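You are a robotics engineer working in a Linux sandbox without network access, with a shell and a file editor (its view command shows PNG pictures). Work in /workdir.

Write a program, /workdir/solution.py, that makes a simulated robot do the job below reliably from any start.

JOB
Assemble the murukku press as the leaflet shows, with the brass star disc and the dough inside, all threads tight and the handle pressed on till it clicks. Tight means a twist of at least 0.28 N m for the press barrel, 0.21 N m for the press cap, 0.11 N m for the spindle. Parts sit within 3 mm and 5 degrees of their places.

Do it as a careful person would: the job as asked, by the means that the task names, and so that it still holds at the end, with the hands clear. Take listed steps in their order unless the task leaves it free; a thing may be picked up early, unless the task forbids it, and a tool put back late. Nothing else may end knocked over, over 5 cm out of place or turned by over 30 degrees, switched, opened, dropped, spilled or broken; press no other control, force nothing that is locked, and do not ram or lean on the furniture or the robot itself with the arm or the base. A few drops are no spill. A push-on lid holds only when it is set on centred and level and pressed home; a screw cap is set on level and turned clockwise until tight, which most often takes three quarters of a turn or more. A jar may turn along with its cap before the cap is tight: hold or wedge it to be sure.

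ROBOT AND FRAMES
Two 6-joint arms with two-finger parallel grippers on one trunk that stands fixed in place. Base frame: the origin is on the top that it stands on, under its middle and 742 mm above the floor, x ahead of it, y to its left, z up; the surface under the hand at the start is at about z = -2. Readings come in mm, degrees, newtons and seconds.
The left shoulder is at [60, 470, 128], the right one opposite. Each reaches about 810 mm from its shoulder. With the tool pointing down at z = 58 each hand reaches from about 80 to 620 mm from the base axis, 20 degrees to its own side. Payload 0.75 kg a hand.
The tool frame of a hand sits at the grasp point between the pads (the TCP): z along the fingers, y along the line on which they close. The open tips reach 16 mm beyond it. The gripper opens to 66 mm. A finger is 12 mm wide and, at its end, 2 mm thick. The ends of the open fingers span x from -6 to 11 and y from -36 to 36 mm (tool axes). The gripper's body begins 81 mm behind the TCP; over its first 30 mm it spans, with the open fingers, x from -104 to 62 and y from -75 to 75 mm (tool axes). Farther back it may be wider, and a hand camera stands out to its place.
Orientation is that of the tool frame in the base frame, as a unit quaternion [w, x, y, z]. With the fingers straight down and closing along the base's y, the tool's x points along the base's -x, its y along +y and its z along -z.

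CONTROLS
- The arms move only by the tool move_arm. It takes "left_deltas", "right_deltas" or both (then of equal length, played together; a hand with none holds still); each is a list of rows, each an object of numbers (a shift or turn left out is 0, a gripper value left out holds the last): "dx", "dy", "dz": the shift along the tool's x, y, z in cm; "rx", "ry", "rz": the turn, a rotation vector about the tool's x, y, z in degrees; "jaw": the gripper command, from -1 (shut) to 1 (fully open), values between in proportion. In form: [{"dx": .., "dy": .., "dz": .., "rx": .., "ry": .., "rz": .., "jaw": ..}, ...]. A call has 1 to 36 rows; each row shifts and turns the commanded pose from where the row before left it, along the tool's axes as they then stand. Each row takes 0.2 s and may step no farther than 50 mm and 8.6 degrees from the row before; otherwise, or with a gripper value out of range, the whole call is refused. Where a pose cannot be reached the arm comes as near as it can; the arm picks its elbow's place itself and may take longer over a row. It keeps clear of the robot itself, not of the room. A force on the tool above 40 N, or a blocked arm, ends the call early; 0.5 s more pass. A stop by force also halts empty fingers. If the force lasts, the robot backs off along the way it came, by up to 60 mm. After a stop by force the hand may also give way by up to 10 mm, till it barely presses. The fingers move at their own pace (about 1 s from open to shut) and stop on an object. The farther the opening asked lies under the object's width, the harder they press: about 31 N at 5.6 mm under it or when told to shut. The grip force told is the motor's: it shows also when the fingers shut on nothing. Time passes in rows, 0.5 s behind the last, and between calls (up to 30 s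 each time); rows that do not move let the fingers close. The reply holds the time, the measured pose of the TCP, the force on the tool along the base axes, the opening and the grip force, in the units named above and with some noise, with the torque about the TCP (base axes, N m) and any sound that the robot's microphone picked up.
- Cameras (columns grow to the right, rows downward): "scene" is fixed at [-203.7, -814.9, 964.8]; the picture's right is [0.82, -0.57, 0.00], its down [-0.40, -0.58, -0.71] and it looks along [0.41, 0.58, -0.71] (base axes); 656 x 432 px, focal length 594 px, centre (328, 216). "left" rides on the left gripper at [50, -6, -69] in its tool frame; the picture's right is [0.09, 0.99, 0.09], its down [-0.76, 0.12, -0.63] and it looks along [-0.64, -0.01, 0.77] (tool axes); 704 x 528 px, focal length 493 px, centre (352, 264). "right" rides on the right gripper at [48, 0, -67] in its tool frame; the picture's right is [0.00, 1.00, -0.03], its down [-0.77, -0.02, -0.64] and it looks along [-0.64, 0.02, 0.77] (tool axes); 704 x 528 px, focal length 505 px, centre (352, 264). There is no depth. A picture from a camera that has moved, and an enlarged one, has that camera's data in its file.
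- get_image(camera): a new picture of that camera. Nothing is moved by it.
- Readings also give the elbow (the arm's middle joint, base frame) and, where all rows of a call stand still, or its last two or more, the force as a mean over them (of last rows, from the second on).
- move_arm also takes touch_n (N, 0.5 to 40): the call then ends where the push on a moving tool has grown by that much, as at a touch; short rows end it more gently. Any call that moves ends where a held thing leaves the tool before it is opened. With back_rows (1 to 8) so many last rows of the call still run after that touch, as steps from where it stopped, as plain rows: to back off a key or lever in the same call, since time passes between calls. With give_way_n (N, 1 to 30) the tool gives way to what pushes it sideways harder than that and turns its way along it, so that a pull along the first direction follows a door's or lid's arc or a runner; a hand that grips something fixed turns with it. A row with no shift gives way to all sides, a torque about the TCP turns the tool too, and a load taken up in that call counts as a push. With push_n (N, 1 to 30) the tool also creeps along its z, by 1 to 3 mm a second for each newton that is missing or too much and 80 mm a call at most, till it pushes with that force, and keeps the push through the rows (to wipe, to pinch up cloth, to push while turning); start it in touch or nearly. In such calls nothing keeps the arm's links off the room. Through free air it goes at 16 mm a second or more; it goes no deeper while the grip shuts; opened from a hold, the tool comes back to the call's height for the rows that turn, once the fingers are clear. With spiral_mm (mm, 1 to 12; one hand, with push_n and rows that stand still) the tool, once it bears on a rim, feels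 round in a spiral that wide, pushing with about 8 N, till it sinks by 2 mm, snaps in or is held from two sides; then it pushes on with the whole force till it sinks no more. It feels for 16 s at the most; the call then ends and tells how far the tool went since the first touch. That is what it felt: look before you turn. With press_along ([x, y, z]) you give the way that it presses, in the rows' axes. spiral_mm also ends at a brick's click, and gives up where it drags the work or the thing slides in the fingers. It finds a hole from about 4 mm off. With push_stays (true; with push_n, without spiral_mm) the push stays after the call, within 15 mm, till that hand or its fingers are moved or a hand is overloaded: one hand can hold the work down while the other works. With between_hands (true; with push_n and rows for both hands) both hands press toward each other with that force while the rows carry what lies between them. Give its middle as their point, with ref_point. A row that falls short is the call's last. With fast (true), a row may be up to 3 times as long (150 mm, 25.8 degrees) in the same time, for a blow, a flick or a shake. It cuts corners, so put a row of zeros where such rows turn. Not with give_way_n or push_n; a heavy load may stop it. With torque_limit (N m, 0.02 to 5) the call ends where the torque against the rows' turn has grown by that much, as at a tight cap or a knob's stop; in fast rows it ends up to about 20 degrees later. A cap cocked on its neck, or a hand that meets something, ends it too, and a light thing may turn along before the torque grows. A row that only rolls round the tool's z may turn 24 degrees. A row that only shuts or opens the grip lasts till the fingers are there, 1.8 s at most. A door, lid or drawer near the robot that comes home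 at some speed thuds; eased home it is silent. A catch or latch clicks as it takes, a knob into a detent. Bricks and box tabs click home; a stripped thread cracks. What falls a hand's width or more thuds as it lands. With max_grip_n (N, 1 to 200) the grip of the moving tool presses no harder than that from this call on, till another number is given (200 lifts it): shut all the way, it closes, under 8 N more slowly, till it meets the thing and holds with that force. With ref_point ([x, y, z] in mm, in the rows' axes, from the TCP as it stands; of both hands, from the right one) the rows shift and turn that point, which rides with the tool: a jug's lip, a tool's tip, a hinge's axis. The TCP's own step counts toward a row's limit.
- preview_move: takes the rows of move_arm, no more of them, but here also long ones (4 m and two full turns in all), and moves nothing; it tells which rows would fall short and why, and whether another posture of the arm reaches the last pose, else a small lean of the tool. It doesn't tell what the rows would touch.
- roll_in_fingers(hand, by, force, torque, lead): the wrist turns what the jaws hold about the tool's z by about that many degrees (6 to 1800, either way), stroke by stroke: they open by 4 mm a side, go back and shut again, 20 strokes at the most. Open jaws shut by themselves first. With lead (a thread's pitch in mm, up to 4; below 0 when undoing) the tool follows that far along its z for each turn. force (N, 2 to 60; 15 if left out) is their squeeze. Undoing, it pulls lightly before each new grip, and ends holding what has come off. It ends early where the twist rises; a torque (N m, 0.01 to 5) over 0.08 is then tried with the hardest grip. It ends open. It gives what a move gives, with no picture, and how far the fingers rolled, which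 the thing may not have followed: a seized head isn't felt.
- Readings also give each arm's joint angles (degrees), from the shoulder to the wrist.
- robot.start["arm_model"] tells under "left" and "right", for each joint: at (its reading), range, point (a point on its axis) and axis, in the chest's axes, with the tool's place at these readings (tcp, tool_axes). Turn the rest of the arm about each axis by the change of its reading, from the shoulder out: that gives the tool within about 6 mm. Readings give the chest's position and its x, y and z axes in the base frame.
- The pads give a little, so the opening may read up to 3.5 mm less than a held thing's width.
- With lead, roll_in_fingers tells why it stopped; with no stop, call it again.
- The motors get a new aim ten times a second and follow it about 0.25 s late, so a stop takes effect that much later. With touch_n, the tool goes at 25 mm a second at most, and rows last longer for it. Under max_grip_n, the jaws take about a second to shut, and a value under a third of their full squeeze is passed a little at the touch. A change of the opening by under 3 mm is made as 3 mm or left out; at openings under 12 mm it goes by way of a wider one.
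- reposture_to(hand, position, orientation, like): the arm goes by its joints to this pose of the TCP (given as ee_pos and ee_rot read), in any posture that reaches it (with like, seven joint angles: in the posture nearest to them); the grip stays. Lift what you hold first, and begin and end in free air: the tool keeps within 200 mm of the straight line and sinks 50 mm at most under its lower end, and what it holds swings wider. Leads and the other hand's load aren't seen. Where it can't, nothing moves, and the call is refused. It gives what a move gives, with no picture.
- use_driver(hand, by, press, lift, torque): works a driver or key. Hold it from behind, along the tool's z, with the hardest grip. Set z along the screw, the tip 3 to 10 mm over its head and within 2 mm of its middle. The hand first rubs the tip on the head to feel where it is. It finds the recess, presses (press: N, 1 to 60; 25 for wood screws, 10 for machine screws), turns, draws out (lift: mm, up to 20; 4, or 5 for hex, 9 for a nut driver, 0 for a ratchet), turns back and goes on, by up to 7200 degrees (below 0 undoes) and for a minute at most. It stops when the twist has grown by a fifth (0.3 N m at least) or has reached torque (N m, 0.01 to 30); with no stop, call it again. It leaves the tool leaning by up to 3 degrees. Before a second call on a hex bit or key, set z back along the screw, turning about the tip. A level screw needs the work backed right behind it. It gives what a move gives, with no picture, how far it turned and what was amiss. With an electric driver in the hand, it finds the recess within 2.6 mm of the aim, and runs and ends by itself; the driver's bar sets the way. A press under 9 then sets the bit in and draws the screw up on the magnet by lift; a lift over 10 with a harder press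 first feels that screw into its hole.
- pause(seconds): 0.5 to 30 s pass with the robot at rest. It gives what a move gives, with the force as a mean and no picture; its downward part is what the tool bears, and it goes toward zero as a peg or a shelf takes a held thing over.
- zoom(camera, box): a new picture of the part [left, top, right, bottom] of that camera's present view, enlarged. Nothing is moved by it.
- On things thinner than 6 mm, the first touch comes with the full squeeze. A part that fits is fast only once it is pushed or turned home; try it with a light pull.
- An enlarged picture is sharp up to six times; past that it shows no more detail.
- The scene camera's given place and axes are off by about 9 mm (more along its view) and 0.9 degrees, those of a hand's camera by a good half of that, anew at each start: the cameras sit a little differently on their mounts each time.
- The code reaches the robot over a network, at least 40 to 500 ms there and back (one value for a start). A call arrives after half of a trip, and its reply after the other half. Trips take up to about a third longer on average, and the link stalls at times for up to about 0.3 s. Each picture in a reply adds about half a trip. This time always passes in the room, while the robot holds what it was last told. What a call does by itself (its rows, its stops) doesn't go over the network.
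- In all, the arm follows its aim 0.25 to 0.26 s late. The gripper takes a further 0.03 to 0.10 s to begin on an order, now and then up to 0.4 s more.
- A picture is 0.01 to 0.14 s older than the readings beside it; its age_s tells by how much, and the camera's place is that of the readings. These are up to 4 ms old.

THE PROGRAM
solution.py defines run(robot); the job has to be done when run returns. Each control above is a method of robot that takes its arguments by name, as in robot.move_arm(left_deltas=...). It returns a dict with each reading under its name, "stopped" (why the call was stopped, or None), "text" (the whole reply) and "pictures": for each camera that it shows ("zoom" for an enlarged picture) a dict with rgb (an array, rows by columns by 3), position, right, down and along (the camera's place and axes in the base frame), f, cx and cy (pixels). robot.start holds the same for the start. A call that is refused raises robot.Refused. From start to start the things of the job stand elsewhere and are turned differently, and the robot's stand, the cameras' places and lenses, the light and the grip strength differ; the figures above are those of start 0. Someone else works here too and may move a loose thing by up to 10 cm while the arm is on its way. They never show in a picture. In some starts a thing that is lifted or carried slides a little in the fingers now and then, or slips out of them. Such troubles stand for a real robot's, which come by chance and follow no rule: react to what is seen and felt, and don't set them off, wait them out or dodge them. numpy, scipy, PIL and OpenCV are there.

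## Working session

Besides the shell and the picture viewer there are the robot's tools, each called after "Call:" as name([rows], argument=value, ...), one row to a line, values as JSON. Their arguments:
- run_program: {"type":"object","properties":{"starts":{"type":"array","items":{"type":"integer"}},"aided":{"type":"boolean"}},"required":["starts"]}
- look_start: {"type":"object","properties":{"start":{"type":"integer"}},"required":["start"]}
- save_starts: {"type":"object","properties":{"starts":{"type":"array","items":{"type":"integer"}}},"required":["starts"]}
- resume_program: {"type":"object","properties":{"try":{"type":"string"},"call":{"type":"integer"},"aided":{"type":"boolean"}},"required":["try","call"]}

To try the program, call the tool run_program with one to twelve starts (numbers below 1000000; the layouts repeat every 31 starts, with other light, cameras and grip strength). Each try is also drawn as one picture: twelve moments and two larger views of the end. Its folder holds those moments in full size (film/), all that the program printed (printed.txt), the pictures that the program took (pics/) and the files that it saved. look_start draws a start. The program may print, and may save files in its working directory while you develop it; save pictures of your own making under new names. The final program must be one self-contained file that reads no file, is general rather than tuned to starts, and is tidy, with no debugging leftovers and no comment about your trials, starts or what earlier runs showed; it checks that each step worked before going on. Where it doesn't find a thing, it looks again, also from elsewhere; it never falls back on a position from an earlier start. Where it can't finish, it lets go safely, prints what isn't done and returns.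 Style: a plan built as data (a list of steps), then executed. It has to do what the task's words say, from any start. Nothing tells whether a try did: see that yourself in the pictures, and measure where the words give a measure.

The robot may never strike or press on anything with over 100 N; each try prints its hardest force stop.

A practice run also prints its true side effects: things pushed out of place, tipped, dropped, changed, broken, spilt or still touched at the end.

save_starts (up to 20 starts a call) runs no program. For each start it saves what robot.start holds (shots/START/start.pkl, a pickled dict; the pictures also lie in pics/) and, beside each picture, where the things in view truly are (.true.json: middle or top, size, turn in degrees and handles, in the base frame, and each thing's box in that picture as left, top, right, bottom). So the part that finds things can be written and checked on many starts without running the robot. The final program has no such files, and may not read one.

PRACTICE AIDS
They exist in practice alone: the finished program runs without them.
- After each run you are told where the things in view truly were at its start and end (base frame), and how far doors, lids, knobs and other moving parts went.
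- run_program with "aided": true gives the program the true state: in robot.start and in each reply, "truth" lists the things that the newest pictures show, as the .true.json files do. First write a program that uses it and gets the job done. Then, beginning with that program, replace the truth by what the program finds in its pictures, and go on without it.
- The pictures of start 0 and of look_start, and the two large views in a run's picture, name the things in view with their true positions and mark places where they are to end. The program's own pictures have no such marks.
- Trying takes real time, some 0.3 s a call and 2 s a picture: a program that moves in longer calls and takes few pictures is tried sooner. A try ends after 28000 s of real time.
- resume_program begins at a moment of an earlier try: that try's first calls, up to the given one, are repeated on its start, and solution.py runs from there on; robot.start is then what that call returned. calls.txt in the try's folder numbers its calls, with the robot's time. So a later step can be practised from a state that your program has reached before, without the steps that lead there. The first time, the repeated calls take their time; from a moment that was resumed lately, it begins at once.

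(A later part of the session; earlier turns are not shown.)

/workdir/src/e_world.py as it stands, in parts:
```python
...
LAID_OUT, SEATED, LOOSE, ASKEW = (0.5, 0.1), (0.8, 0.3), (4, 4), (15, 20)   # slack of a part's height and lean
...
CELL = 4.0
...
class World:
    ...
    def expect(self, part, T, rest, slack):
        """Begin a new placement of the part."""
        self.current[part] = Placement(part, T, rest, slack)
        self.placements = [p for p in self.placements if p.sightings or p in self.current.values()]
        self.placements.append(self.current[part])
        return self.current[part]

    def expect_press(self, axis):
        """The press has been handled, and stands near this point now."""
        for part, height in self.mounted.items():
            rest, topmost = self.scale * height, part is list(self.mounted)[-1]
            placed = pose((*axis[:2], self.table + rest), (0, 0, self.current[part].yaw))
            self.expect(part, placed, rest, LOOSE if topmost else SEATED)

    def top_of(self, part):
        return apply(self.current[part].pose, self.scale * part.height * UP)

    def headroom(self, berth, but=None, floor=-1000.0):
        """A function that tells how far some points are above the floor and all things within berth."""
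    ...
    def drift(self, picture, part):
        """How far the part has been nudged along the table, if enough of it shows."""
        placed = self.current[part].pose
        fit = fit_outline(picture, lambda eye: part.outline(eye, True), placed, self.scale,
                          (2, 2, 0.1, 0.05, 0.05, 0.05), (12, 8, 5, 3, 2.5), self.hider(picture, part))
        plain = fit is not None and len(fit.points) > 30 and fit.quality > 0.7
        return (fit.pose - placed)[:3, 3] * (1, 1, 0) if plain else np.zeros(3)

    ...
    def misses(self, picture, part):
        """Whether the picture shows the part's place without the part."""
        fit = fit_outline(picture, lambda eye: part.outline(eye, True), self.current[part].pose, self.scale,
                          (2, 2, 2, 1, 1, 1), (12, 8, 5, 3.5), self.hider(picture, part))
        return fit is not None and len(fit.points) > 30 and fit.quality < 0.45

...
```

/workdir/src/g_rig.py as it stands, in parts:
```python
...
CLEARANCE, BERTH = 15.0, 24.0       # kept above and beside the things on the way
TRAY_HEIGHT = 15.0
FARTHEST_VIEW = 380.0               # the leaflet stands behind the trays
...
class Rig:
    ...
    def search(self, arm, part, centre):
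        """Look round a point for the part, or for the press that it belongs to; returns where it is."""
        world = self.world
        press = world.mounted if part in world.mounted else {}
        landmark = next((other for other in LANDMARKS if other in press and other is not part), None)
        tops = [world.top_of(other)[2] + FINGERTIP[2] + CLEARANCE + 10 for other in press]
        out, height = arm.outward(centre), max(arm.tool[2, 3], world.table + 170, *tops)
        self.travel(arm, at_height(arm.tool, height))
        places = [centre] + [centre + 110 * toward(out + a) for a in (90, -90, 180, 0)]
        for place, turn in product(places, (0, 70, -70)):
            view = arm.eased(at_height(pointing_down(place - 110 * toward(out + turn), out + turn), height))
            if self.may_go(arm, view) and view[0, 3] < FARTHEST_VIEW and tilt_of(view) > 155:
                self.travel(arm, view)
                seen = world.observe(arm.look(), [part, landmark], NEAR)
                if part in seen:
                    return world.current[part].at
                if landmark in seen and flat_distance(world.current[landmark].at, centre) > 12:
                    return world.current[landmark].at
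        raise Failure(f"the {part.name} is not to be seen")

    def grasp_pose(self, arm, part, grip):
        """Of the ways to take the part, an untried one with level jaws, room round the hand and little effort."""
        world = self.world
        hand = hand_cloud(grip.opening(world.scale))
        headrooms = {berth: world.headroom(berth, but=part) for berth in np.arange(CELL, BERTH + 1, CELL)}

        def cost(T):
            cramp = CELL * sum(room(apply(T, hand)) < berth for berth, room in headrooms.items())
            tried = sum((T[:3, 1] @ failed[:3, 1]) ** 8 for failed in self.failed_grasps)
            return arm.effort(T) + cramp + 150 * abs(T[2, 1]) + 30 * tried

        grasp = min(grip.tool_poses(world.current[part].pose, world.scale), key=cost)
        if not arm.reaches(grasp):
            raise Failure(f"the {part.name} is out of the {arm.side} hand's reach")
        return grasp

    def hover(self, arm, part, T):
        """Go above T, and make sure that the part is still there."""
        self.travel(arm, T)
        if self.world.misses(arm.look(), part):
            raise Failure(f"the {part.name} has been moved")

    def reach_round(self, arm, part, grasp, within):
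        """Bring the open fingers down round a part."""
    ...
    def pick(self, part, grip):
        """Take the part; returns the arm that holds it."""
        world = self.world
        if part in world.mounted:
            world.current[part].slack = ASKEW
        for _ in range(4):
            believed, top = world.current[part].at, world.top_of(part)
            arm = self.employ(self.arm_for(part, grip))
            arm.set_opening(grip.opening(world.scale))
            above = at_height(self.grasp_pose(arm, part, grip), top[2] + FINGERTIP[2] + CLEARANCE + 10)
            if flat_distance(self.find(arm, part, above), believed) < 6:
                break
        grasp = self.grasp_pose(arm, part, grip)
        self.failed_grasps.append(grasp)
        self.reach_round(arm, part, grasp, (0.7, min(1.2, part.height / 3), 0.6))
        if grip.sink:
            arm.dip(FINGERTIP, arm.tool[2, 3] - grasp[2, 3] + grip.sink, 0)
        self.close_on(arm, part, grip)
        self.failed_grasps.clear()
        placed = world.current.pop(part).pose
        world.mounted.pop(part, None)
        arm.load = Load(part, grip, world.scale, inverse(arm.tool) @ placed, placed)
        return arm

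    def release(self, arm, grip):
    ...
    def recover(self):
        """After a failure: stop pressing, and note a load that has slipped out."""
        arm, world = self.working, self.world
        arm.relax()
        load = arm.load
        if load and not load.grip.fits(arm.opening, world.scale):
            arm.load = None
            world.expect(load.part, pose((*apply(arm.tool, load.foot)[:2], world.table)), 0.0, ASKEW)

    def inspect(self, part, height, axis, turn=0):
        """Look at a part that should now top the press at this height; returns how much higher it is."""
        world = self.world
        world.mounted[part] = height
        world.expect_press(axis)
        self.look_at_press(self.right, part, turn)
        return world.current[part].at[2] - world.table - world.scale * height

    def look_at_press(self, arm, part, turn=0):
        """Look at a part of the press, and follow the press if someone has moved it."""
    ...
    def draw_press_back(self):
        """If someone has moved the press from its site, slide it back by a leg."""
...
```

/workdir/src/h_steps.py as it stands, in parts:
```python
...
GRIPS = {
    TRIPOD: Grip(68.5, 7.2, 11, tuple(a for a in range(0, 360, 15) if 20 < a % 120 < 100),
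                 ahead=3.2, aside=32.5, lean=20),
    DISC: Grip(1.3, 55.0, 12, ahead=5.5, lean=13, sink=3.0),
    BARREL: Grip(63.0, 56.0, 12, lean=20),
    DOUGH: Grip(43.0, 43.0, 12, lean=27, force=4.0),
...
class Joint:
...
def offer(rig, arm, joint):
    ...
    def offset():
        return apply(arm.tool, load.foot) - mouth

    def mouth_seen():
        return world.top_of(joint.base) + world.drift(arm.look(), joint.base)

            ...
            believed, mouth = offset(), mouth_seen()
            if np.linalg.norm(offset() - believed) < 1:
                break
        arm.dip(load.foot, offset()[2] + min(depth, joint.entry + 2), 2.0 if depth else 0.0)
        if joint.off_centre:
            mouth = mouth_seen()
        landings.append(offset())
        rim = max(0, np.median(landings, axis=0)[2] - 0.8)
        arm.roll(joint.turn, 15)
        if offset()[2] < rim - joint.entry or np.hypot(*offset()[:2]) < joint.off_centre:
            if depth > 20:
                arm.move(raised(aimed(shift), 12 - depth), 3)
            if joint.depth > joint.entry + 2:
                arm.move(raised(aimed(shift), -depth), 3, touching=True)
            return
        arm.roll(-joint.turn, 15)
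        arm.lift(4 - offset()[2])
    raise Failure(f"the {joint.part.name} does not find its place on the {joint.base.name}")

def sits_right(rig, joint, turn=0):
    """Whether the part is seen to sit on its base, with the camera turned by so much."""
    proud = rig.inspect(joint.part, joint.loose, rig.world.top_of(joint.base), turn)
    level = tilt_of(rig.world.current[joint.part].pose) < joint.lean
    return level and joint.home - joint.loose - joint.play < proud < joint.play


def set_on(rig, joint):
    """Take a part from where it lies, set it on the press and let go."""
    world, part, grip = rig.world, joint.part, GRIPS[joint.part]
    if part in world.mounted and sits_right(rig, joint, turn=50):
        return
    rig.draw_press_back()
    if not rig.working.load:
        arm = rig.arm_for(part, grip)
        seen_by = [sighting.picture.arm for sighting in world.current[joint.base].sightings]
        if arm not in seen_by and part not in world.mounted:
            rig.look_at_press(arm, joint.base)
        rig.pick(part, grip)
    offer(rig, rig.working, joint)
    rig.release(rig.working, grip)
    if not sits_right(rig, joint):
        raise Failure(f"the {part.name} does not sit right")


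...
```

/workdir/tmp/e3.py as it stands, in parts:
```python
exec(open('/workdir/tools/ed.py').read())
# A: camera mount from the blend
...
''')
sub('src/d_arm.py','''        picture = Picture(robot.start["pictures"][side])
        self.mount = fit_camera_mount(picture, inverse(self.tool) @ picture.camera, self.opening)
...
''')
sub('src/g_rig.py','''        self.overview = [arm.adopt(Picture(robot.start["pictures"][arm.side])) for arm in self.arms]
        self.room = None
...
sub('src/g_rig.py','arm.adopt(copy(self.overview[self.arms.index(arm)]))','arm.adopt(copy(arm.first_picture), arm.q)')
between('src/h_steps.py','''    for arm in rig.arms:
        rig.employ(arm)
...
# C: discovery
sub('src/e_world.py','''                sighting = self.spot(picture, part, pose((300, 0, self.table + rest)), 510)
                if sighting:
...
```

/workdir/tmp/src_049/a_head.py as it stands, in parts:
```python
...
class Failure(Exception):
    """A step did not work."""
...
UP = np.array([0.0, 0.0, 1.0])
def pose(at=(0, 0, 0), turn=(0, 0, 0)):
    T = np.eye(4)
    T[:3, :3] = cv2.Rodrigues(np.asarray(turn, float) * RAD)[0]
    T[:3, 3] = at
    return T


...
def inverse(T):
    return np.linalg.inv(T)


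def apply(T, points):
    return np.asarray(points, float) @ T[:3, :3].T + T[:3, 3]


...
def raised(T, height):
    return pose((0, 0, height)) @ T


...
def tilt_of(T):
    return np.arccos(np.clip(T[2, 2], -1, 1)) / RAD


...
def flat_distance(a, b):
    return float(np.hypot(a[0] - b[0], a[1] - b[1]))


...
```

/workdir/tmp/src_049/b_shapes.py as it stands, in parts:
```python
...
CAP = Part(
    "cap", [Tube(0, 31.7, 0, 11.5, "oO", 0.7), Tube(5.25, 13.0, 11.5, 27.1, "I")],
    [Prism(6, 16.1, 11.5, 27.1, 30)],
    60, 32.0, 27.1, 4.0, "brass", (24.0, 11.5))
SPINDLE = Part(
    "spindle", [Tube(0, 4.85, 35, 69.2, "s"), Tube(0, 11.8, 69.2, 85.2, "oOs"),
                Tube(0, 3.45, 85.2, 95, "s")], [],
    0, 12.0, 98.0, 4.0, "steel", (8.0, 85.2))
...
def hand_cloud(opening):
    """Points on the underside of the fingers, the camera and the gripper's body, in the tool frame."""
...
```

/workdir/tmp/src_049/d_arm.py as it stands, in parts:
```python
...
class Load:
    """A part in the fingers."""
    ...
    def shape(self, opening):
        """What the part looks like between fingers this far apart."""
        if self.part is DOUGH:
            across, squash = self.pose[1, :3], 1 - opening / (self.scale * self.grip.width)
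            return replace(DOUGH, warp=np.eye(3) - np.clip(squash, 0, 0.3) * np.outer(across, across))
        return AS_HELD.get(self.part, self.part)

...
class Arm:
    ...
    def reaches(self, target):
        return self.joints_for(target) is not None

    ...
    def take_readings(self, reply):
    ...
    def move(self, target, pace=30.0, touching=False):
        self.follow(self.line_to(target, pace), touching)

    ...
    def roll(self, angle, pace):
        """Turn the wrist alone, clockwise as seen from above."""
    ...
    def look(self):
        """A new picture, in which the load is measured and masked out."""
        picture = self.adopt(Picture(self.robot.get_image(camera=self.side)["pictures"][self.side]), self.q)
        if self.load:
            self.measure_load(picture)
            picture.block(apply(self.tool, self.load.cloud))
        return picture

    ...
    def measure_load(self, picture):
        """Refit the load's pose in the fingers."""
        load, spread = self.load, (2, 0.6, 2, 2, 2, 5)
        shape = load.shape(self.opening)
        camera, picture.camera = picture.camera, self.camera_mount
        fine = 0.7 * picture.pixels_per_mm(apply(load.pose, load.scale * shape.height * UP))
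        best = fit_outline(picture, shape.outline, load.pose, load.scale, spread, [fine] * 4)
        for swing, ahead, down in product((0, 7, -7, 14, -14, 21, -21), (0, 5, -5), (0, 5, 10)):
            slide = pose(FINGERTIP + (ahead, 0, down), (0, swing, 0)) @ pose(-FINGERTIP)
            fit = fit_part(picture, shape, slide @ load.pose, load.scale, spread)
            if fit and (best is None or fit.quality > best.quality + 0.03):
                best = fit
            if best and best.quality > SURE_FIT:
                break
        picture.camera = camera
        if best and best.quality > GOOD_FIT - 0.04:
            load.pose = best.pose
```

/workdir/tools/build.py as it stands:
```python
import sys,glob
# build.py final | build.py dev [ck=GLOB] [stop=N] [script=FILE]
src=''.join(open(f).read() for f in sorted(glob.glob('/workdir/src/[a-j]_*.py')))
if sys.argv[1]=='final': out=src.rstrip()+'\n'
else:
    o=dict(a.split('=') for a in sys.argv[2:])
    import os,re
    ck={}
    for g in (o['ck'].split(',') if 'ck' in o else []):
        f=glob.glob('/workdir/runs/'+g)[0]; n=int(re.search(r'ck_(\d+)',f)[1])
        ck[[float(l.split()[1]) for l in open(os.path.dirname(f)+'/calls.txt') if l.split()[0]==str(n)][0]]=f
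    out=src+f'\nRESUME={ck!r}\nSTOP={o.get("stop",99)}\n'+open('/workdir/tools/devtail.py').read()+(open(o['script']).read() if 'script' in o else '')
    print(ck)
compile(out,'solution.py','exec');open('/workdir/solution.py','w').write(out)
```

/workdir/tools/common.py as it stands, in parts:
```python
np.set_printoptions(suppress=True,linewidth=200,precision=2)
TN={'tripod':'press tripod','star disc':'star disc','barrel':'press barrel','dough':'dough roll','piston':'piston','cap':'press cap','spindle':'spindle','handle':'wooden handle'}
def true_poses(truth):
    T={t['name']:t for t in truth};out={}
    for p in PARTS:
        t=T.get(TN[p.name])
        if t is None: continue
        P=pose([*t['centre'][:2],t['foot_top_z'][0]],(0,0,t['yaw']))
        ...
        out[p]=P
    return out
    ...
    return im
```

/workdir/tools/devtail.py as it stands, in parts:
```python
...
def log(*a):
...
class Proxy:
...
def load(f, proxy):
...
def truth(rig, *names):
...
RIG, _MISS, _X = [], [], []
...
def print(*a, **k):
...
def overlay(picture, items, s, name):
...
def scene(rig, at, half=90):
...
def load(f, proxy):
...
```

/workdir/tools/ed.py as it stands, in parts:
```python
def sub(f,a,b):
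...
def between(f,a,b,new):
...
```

```bash
cd /workdir && cat > tools/insp.py <<'EOF'
import re,glob,sys,numpy as np
from collections import defaultdict
D=defaultdict(list)
for f in sorted(g for p in sys.argv[1:] for g in glob.glob(f'/workdir/runs/{p}*/log.txt')):
    step=None
    for l in open(f):
        if l.startswith('====='): step=int(l.split()[1])
        m=re.search(r'INSPECT (.*?) proud (\S+) tilt (\S+) .*moved \[\s*(\S+)\s+(\S+?)\s*\]',l)
        if m: D[step,m[1]].append((float(m[2]),float(m[3]),np.hypot(float(m[4]),float(m[5])),f.split('/')[-2]))
for k,v in sorted(D.items()):
    p=np.array([x[0] for x in v]);t=np.array([x[1] for x in v]);d=np.array([x[2] for x in v]);o=np.argsort(p)
    print(k,len(v),'proud med %.1f'%np.median(p),'lo',[(v[i][0],v[i][3][1:3]+v[i][3][9:]) for i in o[:2]],'hi',[(v[i][0],v[i][3][1:3]+'_'+v[i][3][9:]) for i in o[-4:]],'tilt',np.sort(t)[-2:],'moved med %.1f'%np.median(d),np.sort(d)[-3:].round(1))
EOF
python tools/insp.py 049 050 051; grep -h "INSPECT cap\|INSPECT barrel\|!!" runs/051_start42/log.txt runs/051_start47/log.txt | sed 's/  */ /g; s/array//' | cut -c1-150
```

```text
(1, 'tripod') 36 proud med -0.4 lo [(-1.46, '5143'), (-1.12, '4932')] hi [(0.23, '49_4'), (0.24, '49_20'), (0.28, '51_39'), (0.92, '50_34')] tilt [0.8 1.4] moved med 2.8 [4.4 4.7 7.4]
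(2, 'star disc') 39 proud med 1.1 lo [(0.21, '5143'), (0.31, '5036')] hi [(2.28, '50_34'), (15.58, '50_34'), (15.79, '50_34'), (16.02, '50_34')] tilt [2.  2.1] moved med 1.2 [2.  2.3 3.3]
(3, 'barrel') 38 proud med 0.2 lo [(-1.97, '5143'), (-1.47, '4928')] hi [(0.9, '51_47'), (0.98, '49_4'), (2.61, '51_42'), (3.12, '51_42')] tilt [0.8 0.8] moved med 0.9 [1.7 2.  2.1]
(4, 'barrel') 36 proud med 0.8 lo [(0.09, '4932'), (0.09, '5035')] hi [(1.22, '51_48'), (1.25, '51_39'), (1.45, '50_34'), (1.53, '49_20')] tilt [0.4 0.5] moved med 0.7 [4.7 7.4 8.5]
(5, 'dough') 34 proud med 2.5 lo [(0.54, '4913'), (0.93, '5142')] hi [(6.99, '51_41'), (7.64, '49_4'), (8.21, '49_29'), (8.51, '49_32')] tilt [ 9.  10.3] moved med 3.3 [ 10.7  17.6 170.2]
(6, 'piston') 33 proud med 0.5 lo [(-0.18, '5035'), (-0.09, '5143')] hi [(0.73, '51_47'), (0.79, '50_20'), (0.83, '49_4'), (0.95, '50_34')] tilt [0.6 0.6] moved med 0.7 [0.9 1.  1.2]
(7, 'cap') 40 proud med 0.3 lo [(-3.36, '4930'), (-3.34, '4930')] hi [(2.18, '51_47'), (2.26, '51_47'), (2.32, '51_42'), (2.63, '51_47')] tilt [7.3 7.5] moved med 0.8 [2.1 2.3 2.5]
(8, 'cap') 33 proud med -0.1 lo [(-1.08, '4932'), (-0.84, '4926')] hi [(0.85, '51_40'), (0.97, '50_34'), (1.09, '51_47'), (1.17, '50_13')] tilt [0.7 0.8] moved med 0.6 [1.8 2.1 2.3]
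(9, 'spindle') 33 proud med -1.4 lo [(-6.68, '502'), (-5.98, '5033')] hi [(0.25, '51_50'), (0.95, '51_47'), (1.48, '49_28'), (2.58, '51_45')] tilt [0.6 1.6] moved med 0.6 [2.9 3.2 4.5]
(10, 'spindle') 32 proud med 0.6 lo [(-1.91, '5143'), (-1.62, '4927')] hi [(1.21, '50_37'), (1.3, '50_34'), (1.35, '49_13'), (1.47, '51_47')] tilt [0.9 0.9] moved med 1.0 [3.3 4.7 5.2]
(11, 'handle') 32 proud med 1.0 lo [(-1.5, '5140'), (-1.33, '5143')] hi [(1.61, '51_49'), (1.98, '51_39'), (2.01, '50_37'), (2.16, '50_20')] tilt [2.4 2.4] moved med 0.5 [1.  1.1 1.2]
(12, 'handle') 32 proud med 1.2 lo [(-1.6, '5150'), (-1.1, '5143')] hi [(1.56, '50_4'), (1.65, '50_26'), (2.01, '51_39'), (2.08, '50_20')] tilt [2.4 2.4] moved med 0.5 [1.1 1.1 1.5]
 INSPECT barrel proud 2.61 tilt 0.5 [150.6 -84.26 77.65] moved [ 0.18 -1.15] vs truth (([2.74, 0.12, 1.65]), 0) tripod yaw 14.0
!! set the barrel into the ring: the barrel does not sit right
 INSPECT barrel proud 3.12 tilt 0.6 [152.26 -84.11 78.17] moved [ 1.84 -0.99] vs truth (([4.12, 0.34, 2.16]), 0) tripod yaw 14.0
 INSPECT barrel proud 0.74 tilt 0.2 [149.94 -90.39 75.77] moved [0.6 0.4] vs truth (([ 2.84, 1.47, -0.23]), 0) tripod yaw 15.0
 INSPECT barrel proud 0.65 tilt 0.3 [150.5 -92.02 67.93] moved [ 0.09 -0.02] vs truth (([ 2.43, 1.77, -0.07]), 0) tripod yaw 14.0
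!! put the dough into the barrel: stopped in row 6 (left hand): the held thing left the tool; the commanded pose is now the measured one
 INSPECT cap proud 2.32 tilt 0.3 [150.43 -93.23 161.3 ] moved [-0.11 -0.92] vs truth (([2.42, 0.84, 1.3 ]), 0) tripod yaw 14.0
!! set the cap on the barrel: the cap does not sit right
 INSPECT cap proud 1.83 tilt 0.3 [150.66 -92.97 160.81] moved [ 0.13 -0.65] vs truth (([2.61, 1.09, 0.81]), 0) tripod yaw 14.0
 INSPECT cap proud 0.35 tilt 0.4 [151.39 -94.32 153.36] moved [-0.39 -0.5 ] vs truth (([2.38, 0.78, 1.36]), 0) tripod yaw 13.0
!! ok 674 calls; real 1851 s
 INSPECT barrel proud 0.90 tilt 0.6 [151.03 -73.25 75.61] moved [-0.1 -0.8] vs truth (([-1.09, -0.8 , 0.61]), 0) tripod yaw 8.0
 INSPECT barrel proud 0.89 tilt 0.2 [153.29 -78.13 68.12] moved [-0.1 -0.36] vs truth (([-0.82, -0.18, 1.12]), 0) tripod yaw 0.0
 INSPECT cap proud 2.63 tilt 0.7 [154.54 -78.42 158. ] moved [1.57 0.04] vs truth (([-1.45, -1.25, 2. ]), 0) tripod yaw 0.0
!! set the cap on the barrel: the cap does not sit right
 INSPECT cap proud 2.18 tilt 0.4 [155.39 -77.93 157.55] moved [2.42 0.53] vs truth (([-0.68, -0.89, 1.55]), 0) tripod yaw 0.0
 INSPECT cap proud 2.26 tilt 0.7 [153.16 -86.67 157.66] moved [-0.4 -0.95] vs truth (([-1.88, -0.51, 1.66]), 0) tripod yaw -1.0
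!! set the cap on the barrel: the cap does not sit right
 INSPECT cap proud 1.86 tilt 0.3 [153.83 -85.9 157.27] moved [ 0.28 -0.18] vs truth (([-1.21, 0.16, 1.27]), 0) tripod yaw -1.0
 INSPECT cap proud 1.09 tilt 0.8 [152.91 -86.61 150.8 ] moved [-0.46 -0.8 ] vs truth (([-2.1 , -0.43, 1.8 ]), 0) tripod yaw -1.0
!! ok 603 calls; real 1522 s
```

```bash
cd /workdir && cat > tmp/s_427.py <<'EOF'
def run(robot):
    proxy = Proxy(robot)
    rig = load('/workdir/runs/051_start48/ck_0389_s8.pkl', proxy); RIG.append(rig)
    arm, world = rig.right, rig.world
    arm.take_readings(proxy.pause(seconds=0.5))
    placed = world.current.pop(SPINDLE).pose
    arm.load = Load(SPINDLE, GRIPS[SPINDLE], world.scale, pose((-1.02, -.24, 88.67), (180, 0, 0)), placed)
    p = arm.look()
    print('foot', arm.load.foot, 'offset', apply(arm.tool, arm.load.foot) - world.top_of(CAP), 'drift', world.drift(p, CAP))
    overlay(p, [(SPINDLE, arm.tool @ arm.load.pose), (CAP, world.current[CAP].pose)], world.scale, 'x')
    for k in ('spindle', 'press cap', 'press tripod'): t = proxy.truth[k]; print(k, t['centre'], t['tilt'], t['foot_top_z'])
    scene(rig, world.top_of(CAP) + 30 * UP, 90)
EOF
python tools/build.py dev script=tmp/s_427.py
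```

```text
{}
```

Call:
resume_program(try="051_start48", call=427, aided=true)

```text
start 48: the program ran to its end; ended at 892 s after 4 calls; force stops 0; side effects: press spindle is still touched; picture: runs/053_start48/film.png
truly, at the start (base frame, mm): press tripod middle [216.0, -23.0, 33.0], turned 43.0 degrees; star disc middle [172.0, 233.0, 6.0], turned -88.0 degrees; dough roll middle [296.0, 330.0, 27.0], turned -138.0 degrees; piston middle [202.0, -261.0, 10.0], turned 134.0 degrees; press barrel middle [317.0, 225.0, 41.0], turned -109.0 degrees; press cap middle [377.0, -212.0, 11.0], turned -105.0 degrees; spindle middle [395.0, -330.0, 48.0], turned -157.0 degrees; wooden handle middle [247.0, -360.0, 6.0], turned 49.0 degrees; murukku press leaflet middle [539.0, -3.0, 125.0], turned -86.0 degrees; disc tray middle [246.0, 275.0, -1.0], turned -90.0 degrees; noodle disc middle [175.0, 322.0, 6.0], turned -90.0 degrees; spindle tray middle [305.0, -295.0, 11.0], turned -75.0 degrees
truly, at the end (base frame, mm): press tripod middle [151.0, -60.0, 33.0], turned 3.0 degrees; piston middle [152.0, -79.0, 139.0], turned 155.0 degrees; press barrel middle [152.0, -79.0, 110.0], turned -100.0 degrees; press cap middle [152.0, -79.0, 161.0], turned -65.0 degrees; spindle middle [154.0, -74.0, 228.0], turned 109.0 degrees; wooden handle middle [245.0, -360.0, 6.0], turned 49.0 degrees; disc tray middle [246.0, 275.0, -1.0], turned -90.0 degrees; noodle disc middle [175.0, 322.0, 6.0], turned -90.0 degrees; spindle tray middle [303.0, -295.0, 11.0], turned -75.0 degrees; murukku press leaflet middle [539.0, -3.0, 125.0], turned -86.0 degrees
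foot [-3.18 -0.11 85.91] offset [ 3.3   0.94 -3.22] drift [0.22 1.35 0.  ]
spindle [154.0, -74.0, 228.0] 3 [176.0, 280.0]
press cap [152.0, -79.0, 161.0] 0 [147.0, 175.0]
press tripod [151.0, -60.0, 33.0] 0 [-7.0, 74.0]
```

```bash
cd /workdir && grep LOAD runs/053_start48/log.txt; ls runs/053_start48 runs/053_start48/pics; python -c "
import cv2,glob,numpy as np
a=cv2.imread(glob.glob('runs/053_start48/ov_*')[0]); b=cv2.imread(glob.glob('runs/053_start48/pics/*zoom*.png')[0]); b=cv2.resize(b,(int(b.shape[1]*528/b.shape[0]),528))
cv2.imwrite('tmp/m.png',np.hstack([a,b]))"
```

```text
  LOAD spindle foot [-3.18 -0.11 85.91] lean [0.82 0.31] moved [-2.16  0.13 -2.76] q 0.53 0.75 64 vs truth (array([ 4.37, -2.1 , -3.16]), 3)
runs/053_start48:
calls.txt
film
film.png
log.txt
ov_0391_x.jpg
pics
printed.txt
solution.py

runs/053_start48/pics:
478_right.json
478_right.png
479_scene.json
479_scene.png
480_zoom.json
480_zoom.png
```

View /workdir/tmp/m.png

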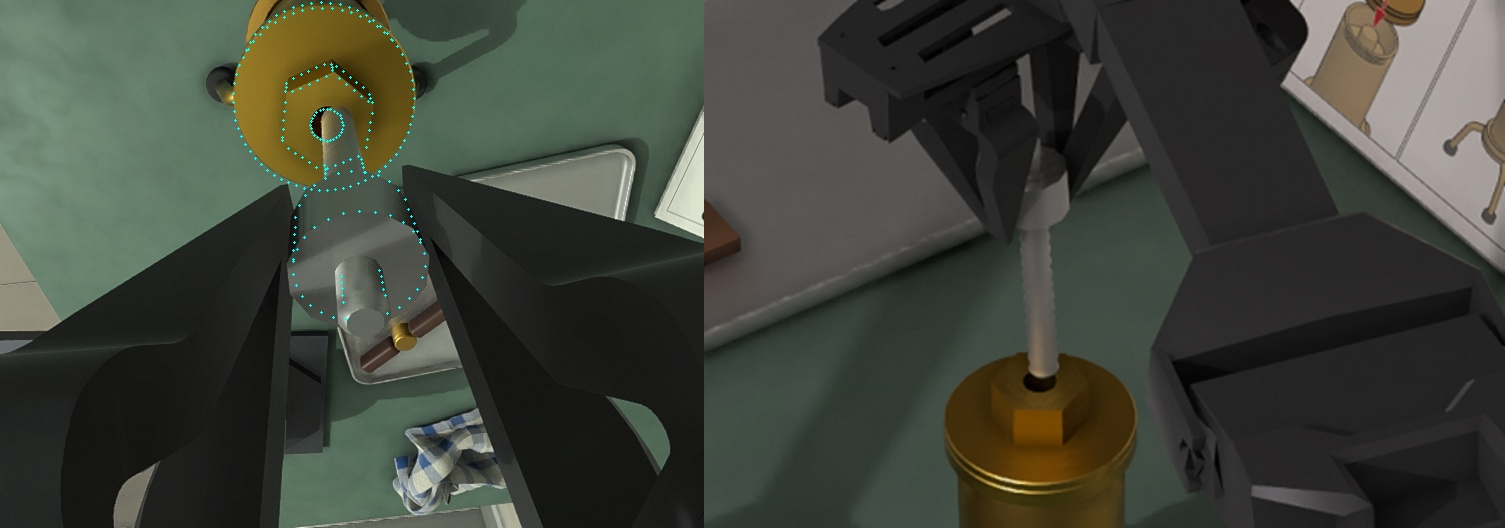

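```bash
cd /workdir && cp -r src tmp/src_051 && grep -n "class Failure" -A10 src/a_head.py && cat > tmp/e.py <<'EOF'
exec(open('tools/ed.py').read())
sub('src/d_arm.py', "(0, 5, -5), (0, 5, 10)):", "(0, 5, -5), (0, 5, -5, 10)):")
sub('src/g_rig.py', "TRAY_HEIGHT = 15.0", "TRAY_HEIGHT = 25.0")
sub('src/g_rig.py', """        raise Failure(f"the {part.name} is not to be seen")""", """        raise Missing(f"the {part.name} is not to be seen")""")
sub('src/g_rig.py', """        if not arm.reaches(grasp):
            raise Failure(f"the {part.name} is out of the {arm.side} hand's reach")
""", """        if not arm.reaches(grasp):
            raise Failure(f"the {part.name} is out of the {arm.side} hand's reach")
""")
sub('src/g_rig.py', """        if self.world.misses(arm.look(), part):
            raise Failure""", """        if self.world.misses(arm.look(), part):
            if part in self.world.mounted:
                self.world.expect_press(self.world.current[part].at)
            raise Failure""")
sub('src/g_rig.py', """        grasp = self.grasp_pose(arm, part, grip)
        self.failed_grasps.append(grasp)
""", """        grasp = self.grasp_pose(arm, part, grip)
        if part not in world.mounted and world.headroom(CELL, but=part)(apply(grasp, hand_cloud(arm.opening))) < -20:
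            raise Failure(f"there is no room for the hand round the {part.name}")
        self.failed_grasps.append(grasp)
""")
sub('src/g_rig.py', """inverse(arm.tool) @ placed, placed)
        return arm""", """inverse(arm.tool) @ placed, placed)
        arm.move(raised(arm.tool, 25), 12)
        return arm""")
sub('src/g_rig.py', """            world.expect(load.part, pose((*apply(arm.tool, load.foot)[:2], world.table)), 0.0, ASKEW)
""", """            world.expect_dropped(load.part, apply(arm.tool, load.foot))
""")
sub('src/g_rig.py', """    def inspect(self, part, height, axis, turn=0):""", """    def inspect(self, part, height, axis, turns=(0,)):""")
sub('src/g_rig.py', """        self.look_at_press(self.right, part, turn)
        return""", """        for turn in turns:
            self.look_at_press(self.right, part, turn)
        return""")
sub('src/e_world.py', """    def top_of(self, part):""", """    def expect_dropped(self, part, point):
        \"\"\"The part has fallen to the table from this point.\"\"\"
        self.mounted.pop(part, None)
        self.expect(part, pose((*point[:2], self.table)), 0.0, ASKEW)

    def top_of(self, part):""")
sub('src/h_steps.py', """        arm.roll(joint.turn, 15)
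        if offset()""", """        if joint.turn:
            arm.roll(joint.turn, 15)
            mouth = mouth_seen()
        if offset()""")
between('src/h_steps.py', "def sits_right", "    rig.draw_press_back()\n    if not rig.working.load", '''def sits_right(rig, joint, turns):
    """Whether the part is seen to sit on its base, with the camera turned by these angles."""
    world, mouth = rig.world, rig.world.top_of(joint.base)
    try:
        proud = rig.inspect(joint.part, joint.loose, mouth, turns)
    except Missing:
        world.expect_dropped(joint.part, mouth)
        return False
    level = tilt_of(world.current[joint.part].pose) < joint.lean
    return level and max(joint.home - joint.loose, -8) - joint.play < proud < joint.play + 1


def set_on(rig, joint):
    """Take a part from where it lies, set it on the press and let go."""
    world, part, grip = rig.world, joint.part, GRIPS[joint.part]
    at_press = part in world.current and flat_distance(world.current[part].at, world.current[joint.base].at) < 35
    if at_press and sits_right(rig, joint, (50, 0)):
        return
''')
sub('src/h_steps.py', "    if not sits_right(rig, joint):", "    if not sits_right(rig, joint, (0, 50) if joint.turn else (0,)):")
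EOF
cat tools/ed.py; python tmp/e.py; grep -n "def set_on" -A22 src/h_steps.py
```

```text
19:class Failure(Exception):
20-    """A step did not work."""
21-
22-
23-class Stopped(Failure):
24-    """The robot ended a move early."""
25-
26-
27-# ------------------------------------------------------------------ geometry
28-
29-RAD = np.pi / 180
def sub(f,a,b):
    f='/workdir/'+f; s=open(f).read(); assert s.count(a)==1,(f,a,s.count(a)); open(f,'w').write(s.replace(a,b))
def between(f,a,b,new):
    f='/workdir/'+f; s=open(f).read(); i=s.index(a); j=s.index(b,i) if b else len(s); open(f,'w').write(s[:i]+new+s[j:])
149:def set_on(rig, joint):
150-    """Take a part from where it lies, set it on the press and let go."""
151-    world, part, grip = rig.world, joint.part, GRIPS[joint.part]
152-    at_press = part in world.current and flat_distance(world.current[part].at, world.current[joint.base].at) < 35
153-    if at_press and sits_right(rig, joint, (50, 0)):
154-        return
155-    rig.draw_press_back()
156-    if not rig.working.load:
157-        arm = rig.arm_for(part, grip)
158-        seen_by = [sighting.picture.arm for sighting in world.current[joint.base].sightings]
159-        if arm not in seen_by and part not in world.mounted:
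160-            rig.look_at_press(arm, joint.base)
161-        rig.pick(part, grip)
162-    offer(rig, rig.working, joint)
163-    rig.release(rig.working, grip)
164-    if not sits_right(rig, joint, (0, 50) if joint.turn else (0,)):
165-        raise Failure(f"the {part.name} does not sit right")
166-
167-
168-def turn_to_stop(arm, tight, friction):
169-    """Turn clockwise as far as the wrist goes and the grip holds; returns whether the twist is well over tight."""
170-    step, gripped = 28, arm.opening
171-    while arm.rolled + step < ROLL_RANGE and arm.opening > gripped - 1.2:
```

```bash
cd /workdir && cat > tmp/e.py <<'EOF'
exec(open('tools/ed.py').read())
sub('src/a_head.py', '''    """The robot ended a move early."""
''', '''    """The robot ended a move early."""


class Missing(Failure):
    """A part is not where it was looked for."""
''')
EOF
python tmp/e.py; python tools/build.py dev script=tmp/s_427.py
```

```text
{}
```

Call:
resume_program(try="051_start48", call=427, aided=true)

```text
start 48: the program ran to its end; ended at 892 s after 4 calls; force stops 0; side effects: press spindle is still touched; picture: runs/054_start48/film.png
truly, at the start (base frame, mm): press tripod middle [216.0, -23.0, 33.0], turned 43.0 degrees; star disc middle [172.0, 233.0, 6.0], turned -88.0 degrees; dough roll middle [296.0, 330.0, 27.0], turned -138.0 degrees; piston middle [202.0, -261.0, 10.0], turned 134.0 degrees; press barrel middle [317.0, 225.0, 41.0], turned -109.0 degrees; press cap middle [377.0, -212.0, 11.0], turned -105.0 degrees; spindle middle [395.0, -330.0, 48.0], turned -157.0 degrees; wooden handle middle [247.0, -360.0, 6.0], turned 49.0 degrees; murukku press leaflet middle [539.0, -3.0, 125.0], turned -86.0 degrees; disc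 tray middle [246.0, 275.0, -1.0], turned -90.0 degrees; noodle disc middle [175.0, 322.0, 6.0], turned -90.0 degrees; spindle tray middle [305.0, -295.0, 11.0], turned -75.0 degrees
truly, at the end (base frame, mm): press tripod middle [151.0, -60.0, 33.0], turned 3.0 degrees; piston middle [152.0, -79.0, 139.0], turned 155.0 degrees; press barrel middle [152.0, -79.0, 110.0], turned -100.0 degrees; press cap middle [152.0, -79.0, 161.0], turned -65.0 degrees; spindle middle [154.0, -74.0, 228.0], turned 109.0 degrees; wooden handle middle [245.0, -360.0, 6.0], turned 49.0 degrees; disc tray middle [246.0, 275.0, -1.0], turned -90.0 degrees; noodle disc middle [175.0, 322.0, 6.0], turned -90.0 degrees; spindle tray middle [303.0, -295.0, 11.0], turned -75.0 degrees; murukku press leaflet middle [539.0, -3.0, 125.0], turned -86.0 degrees
foot [-1.96 -0.02 81.33] offset [3.1  2.25 1.33] drift [0.21 1.34 0.  ]
spindle [154.0, -74.0, 228.0] 3 [176.0, 280.0]
press cap [152.0, -79.0, 161.0] 0 [147.0, 175.0]
press tripod [151.0, -60.0, 33.0] 0 [-7.0, 74.0]
```

```bash
cd /workdir && rm -rf runs/048_* runs/052_* runs/053_* runs/054_*; python tools/build.py final && wc solution.py && df -h /workdir | tail -1
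```

```text
 1913 10540 89428 solution.py
/dev/vda        252G  5.0G   77G   7% /
```

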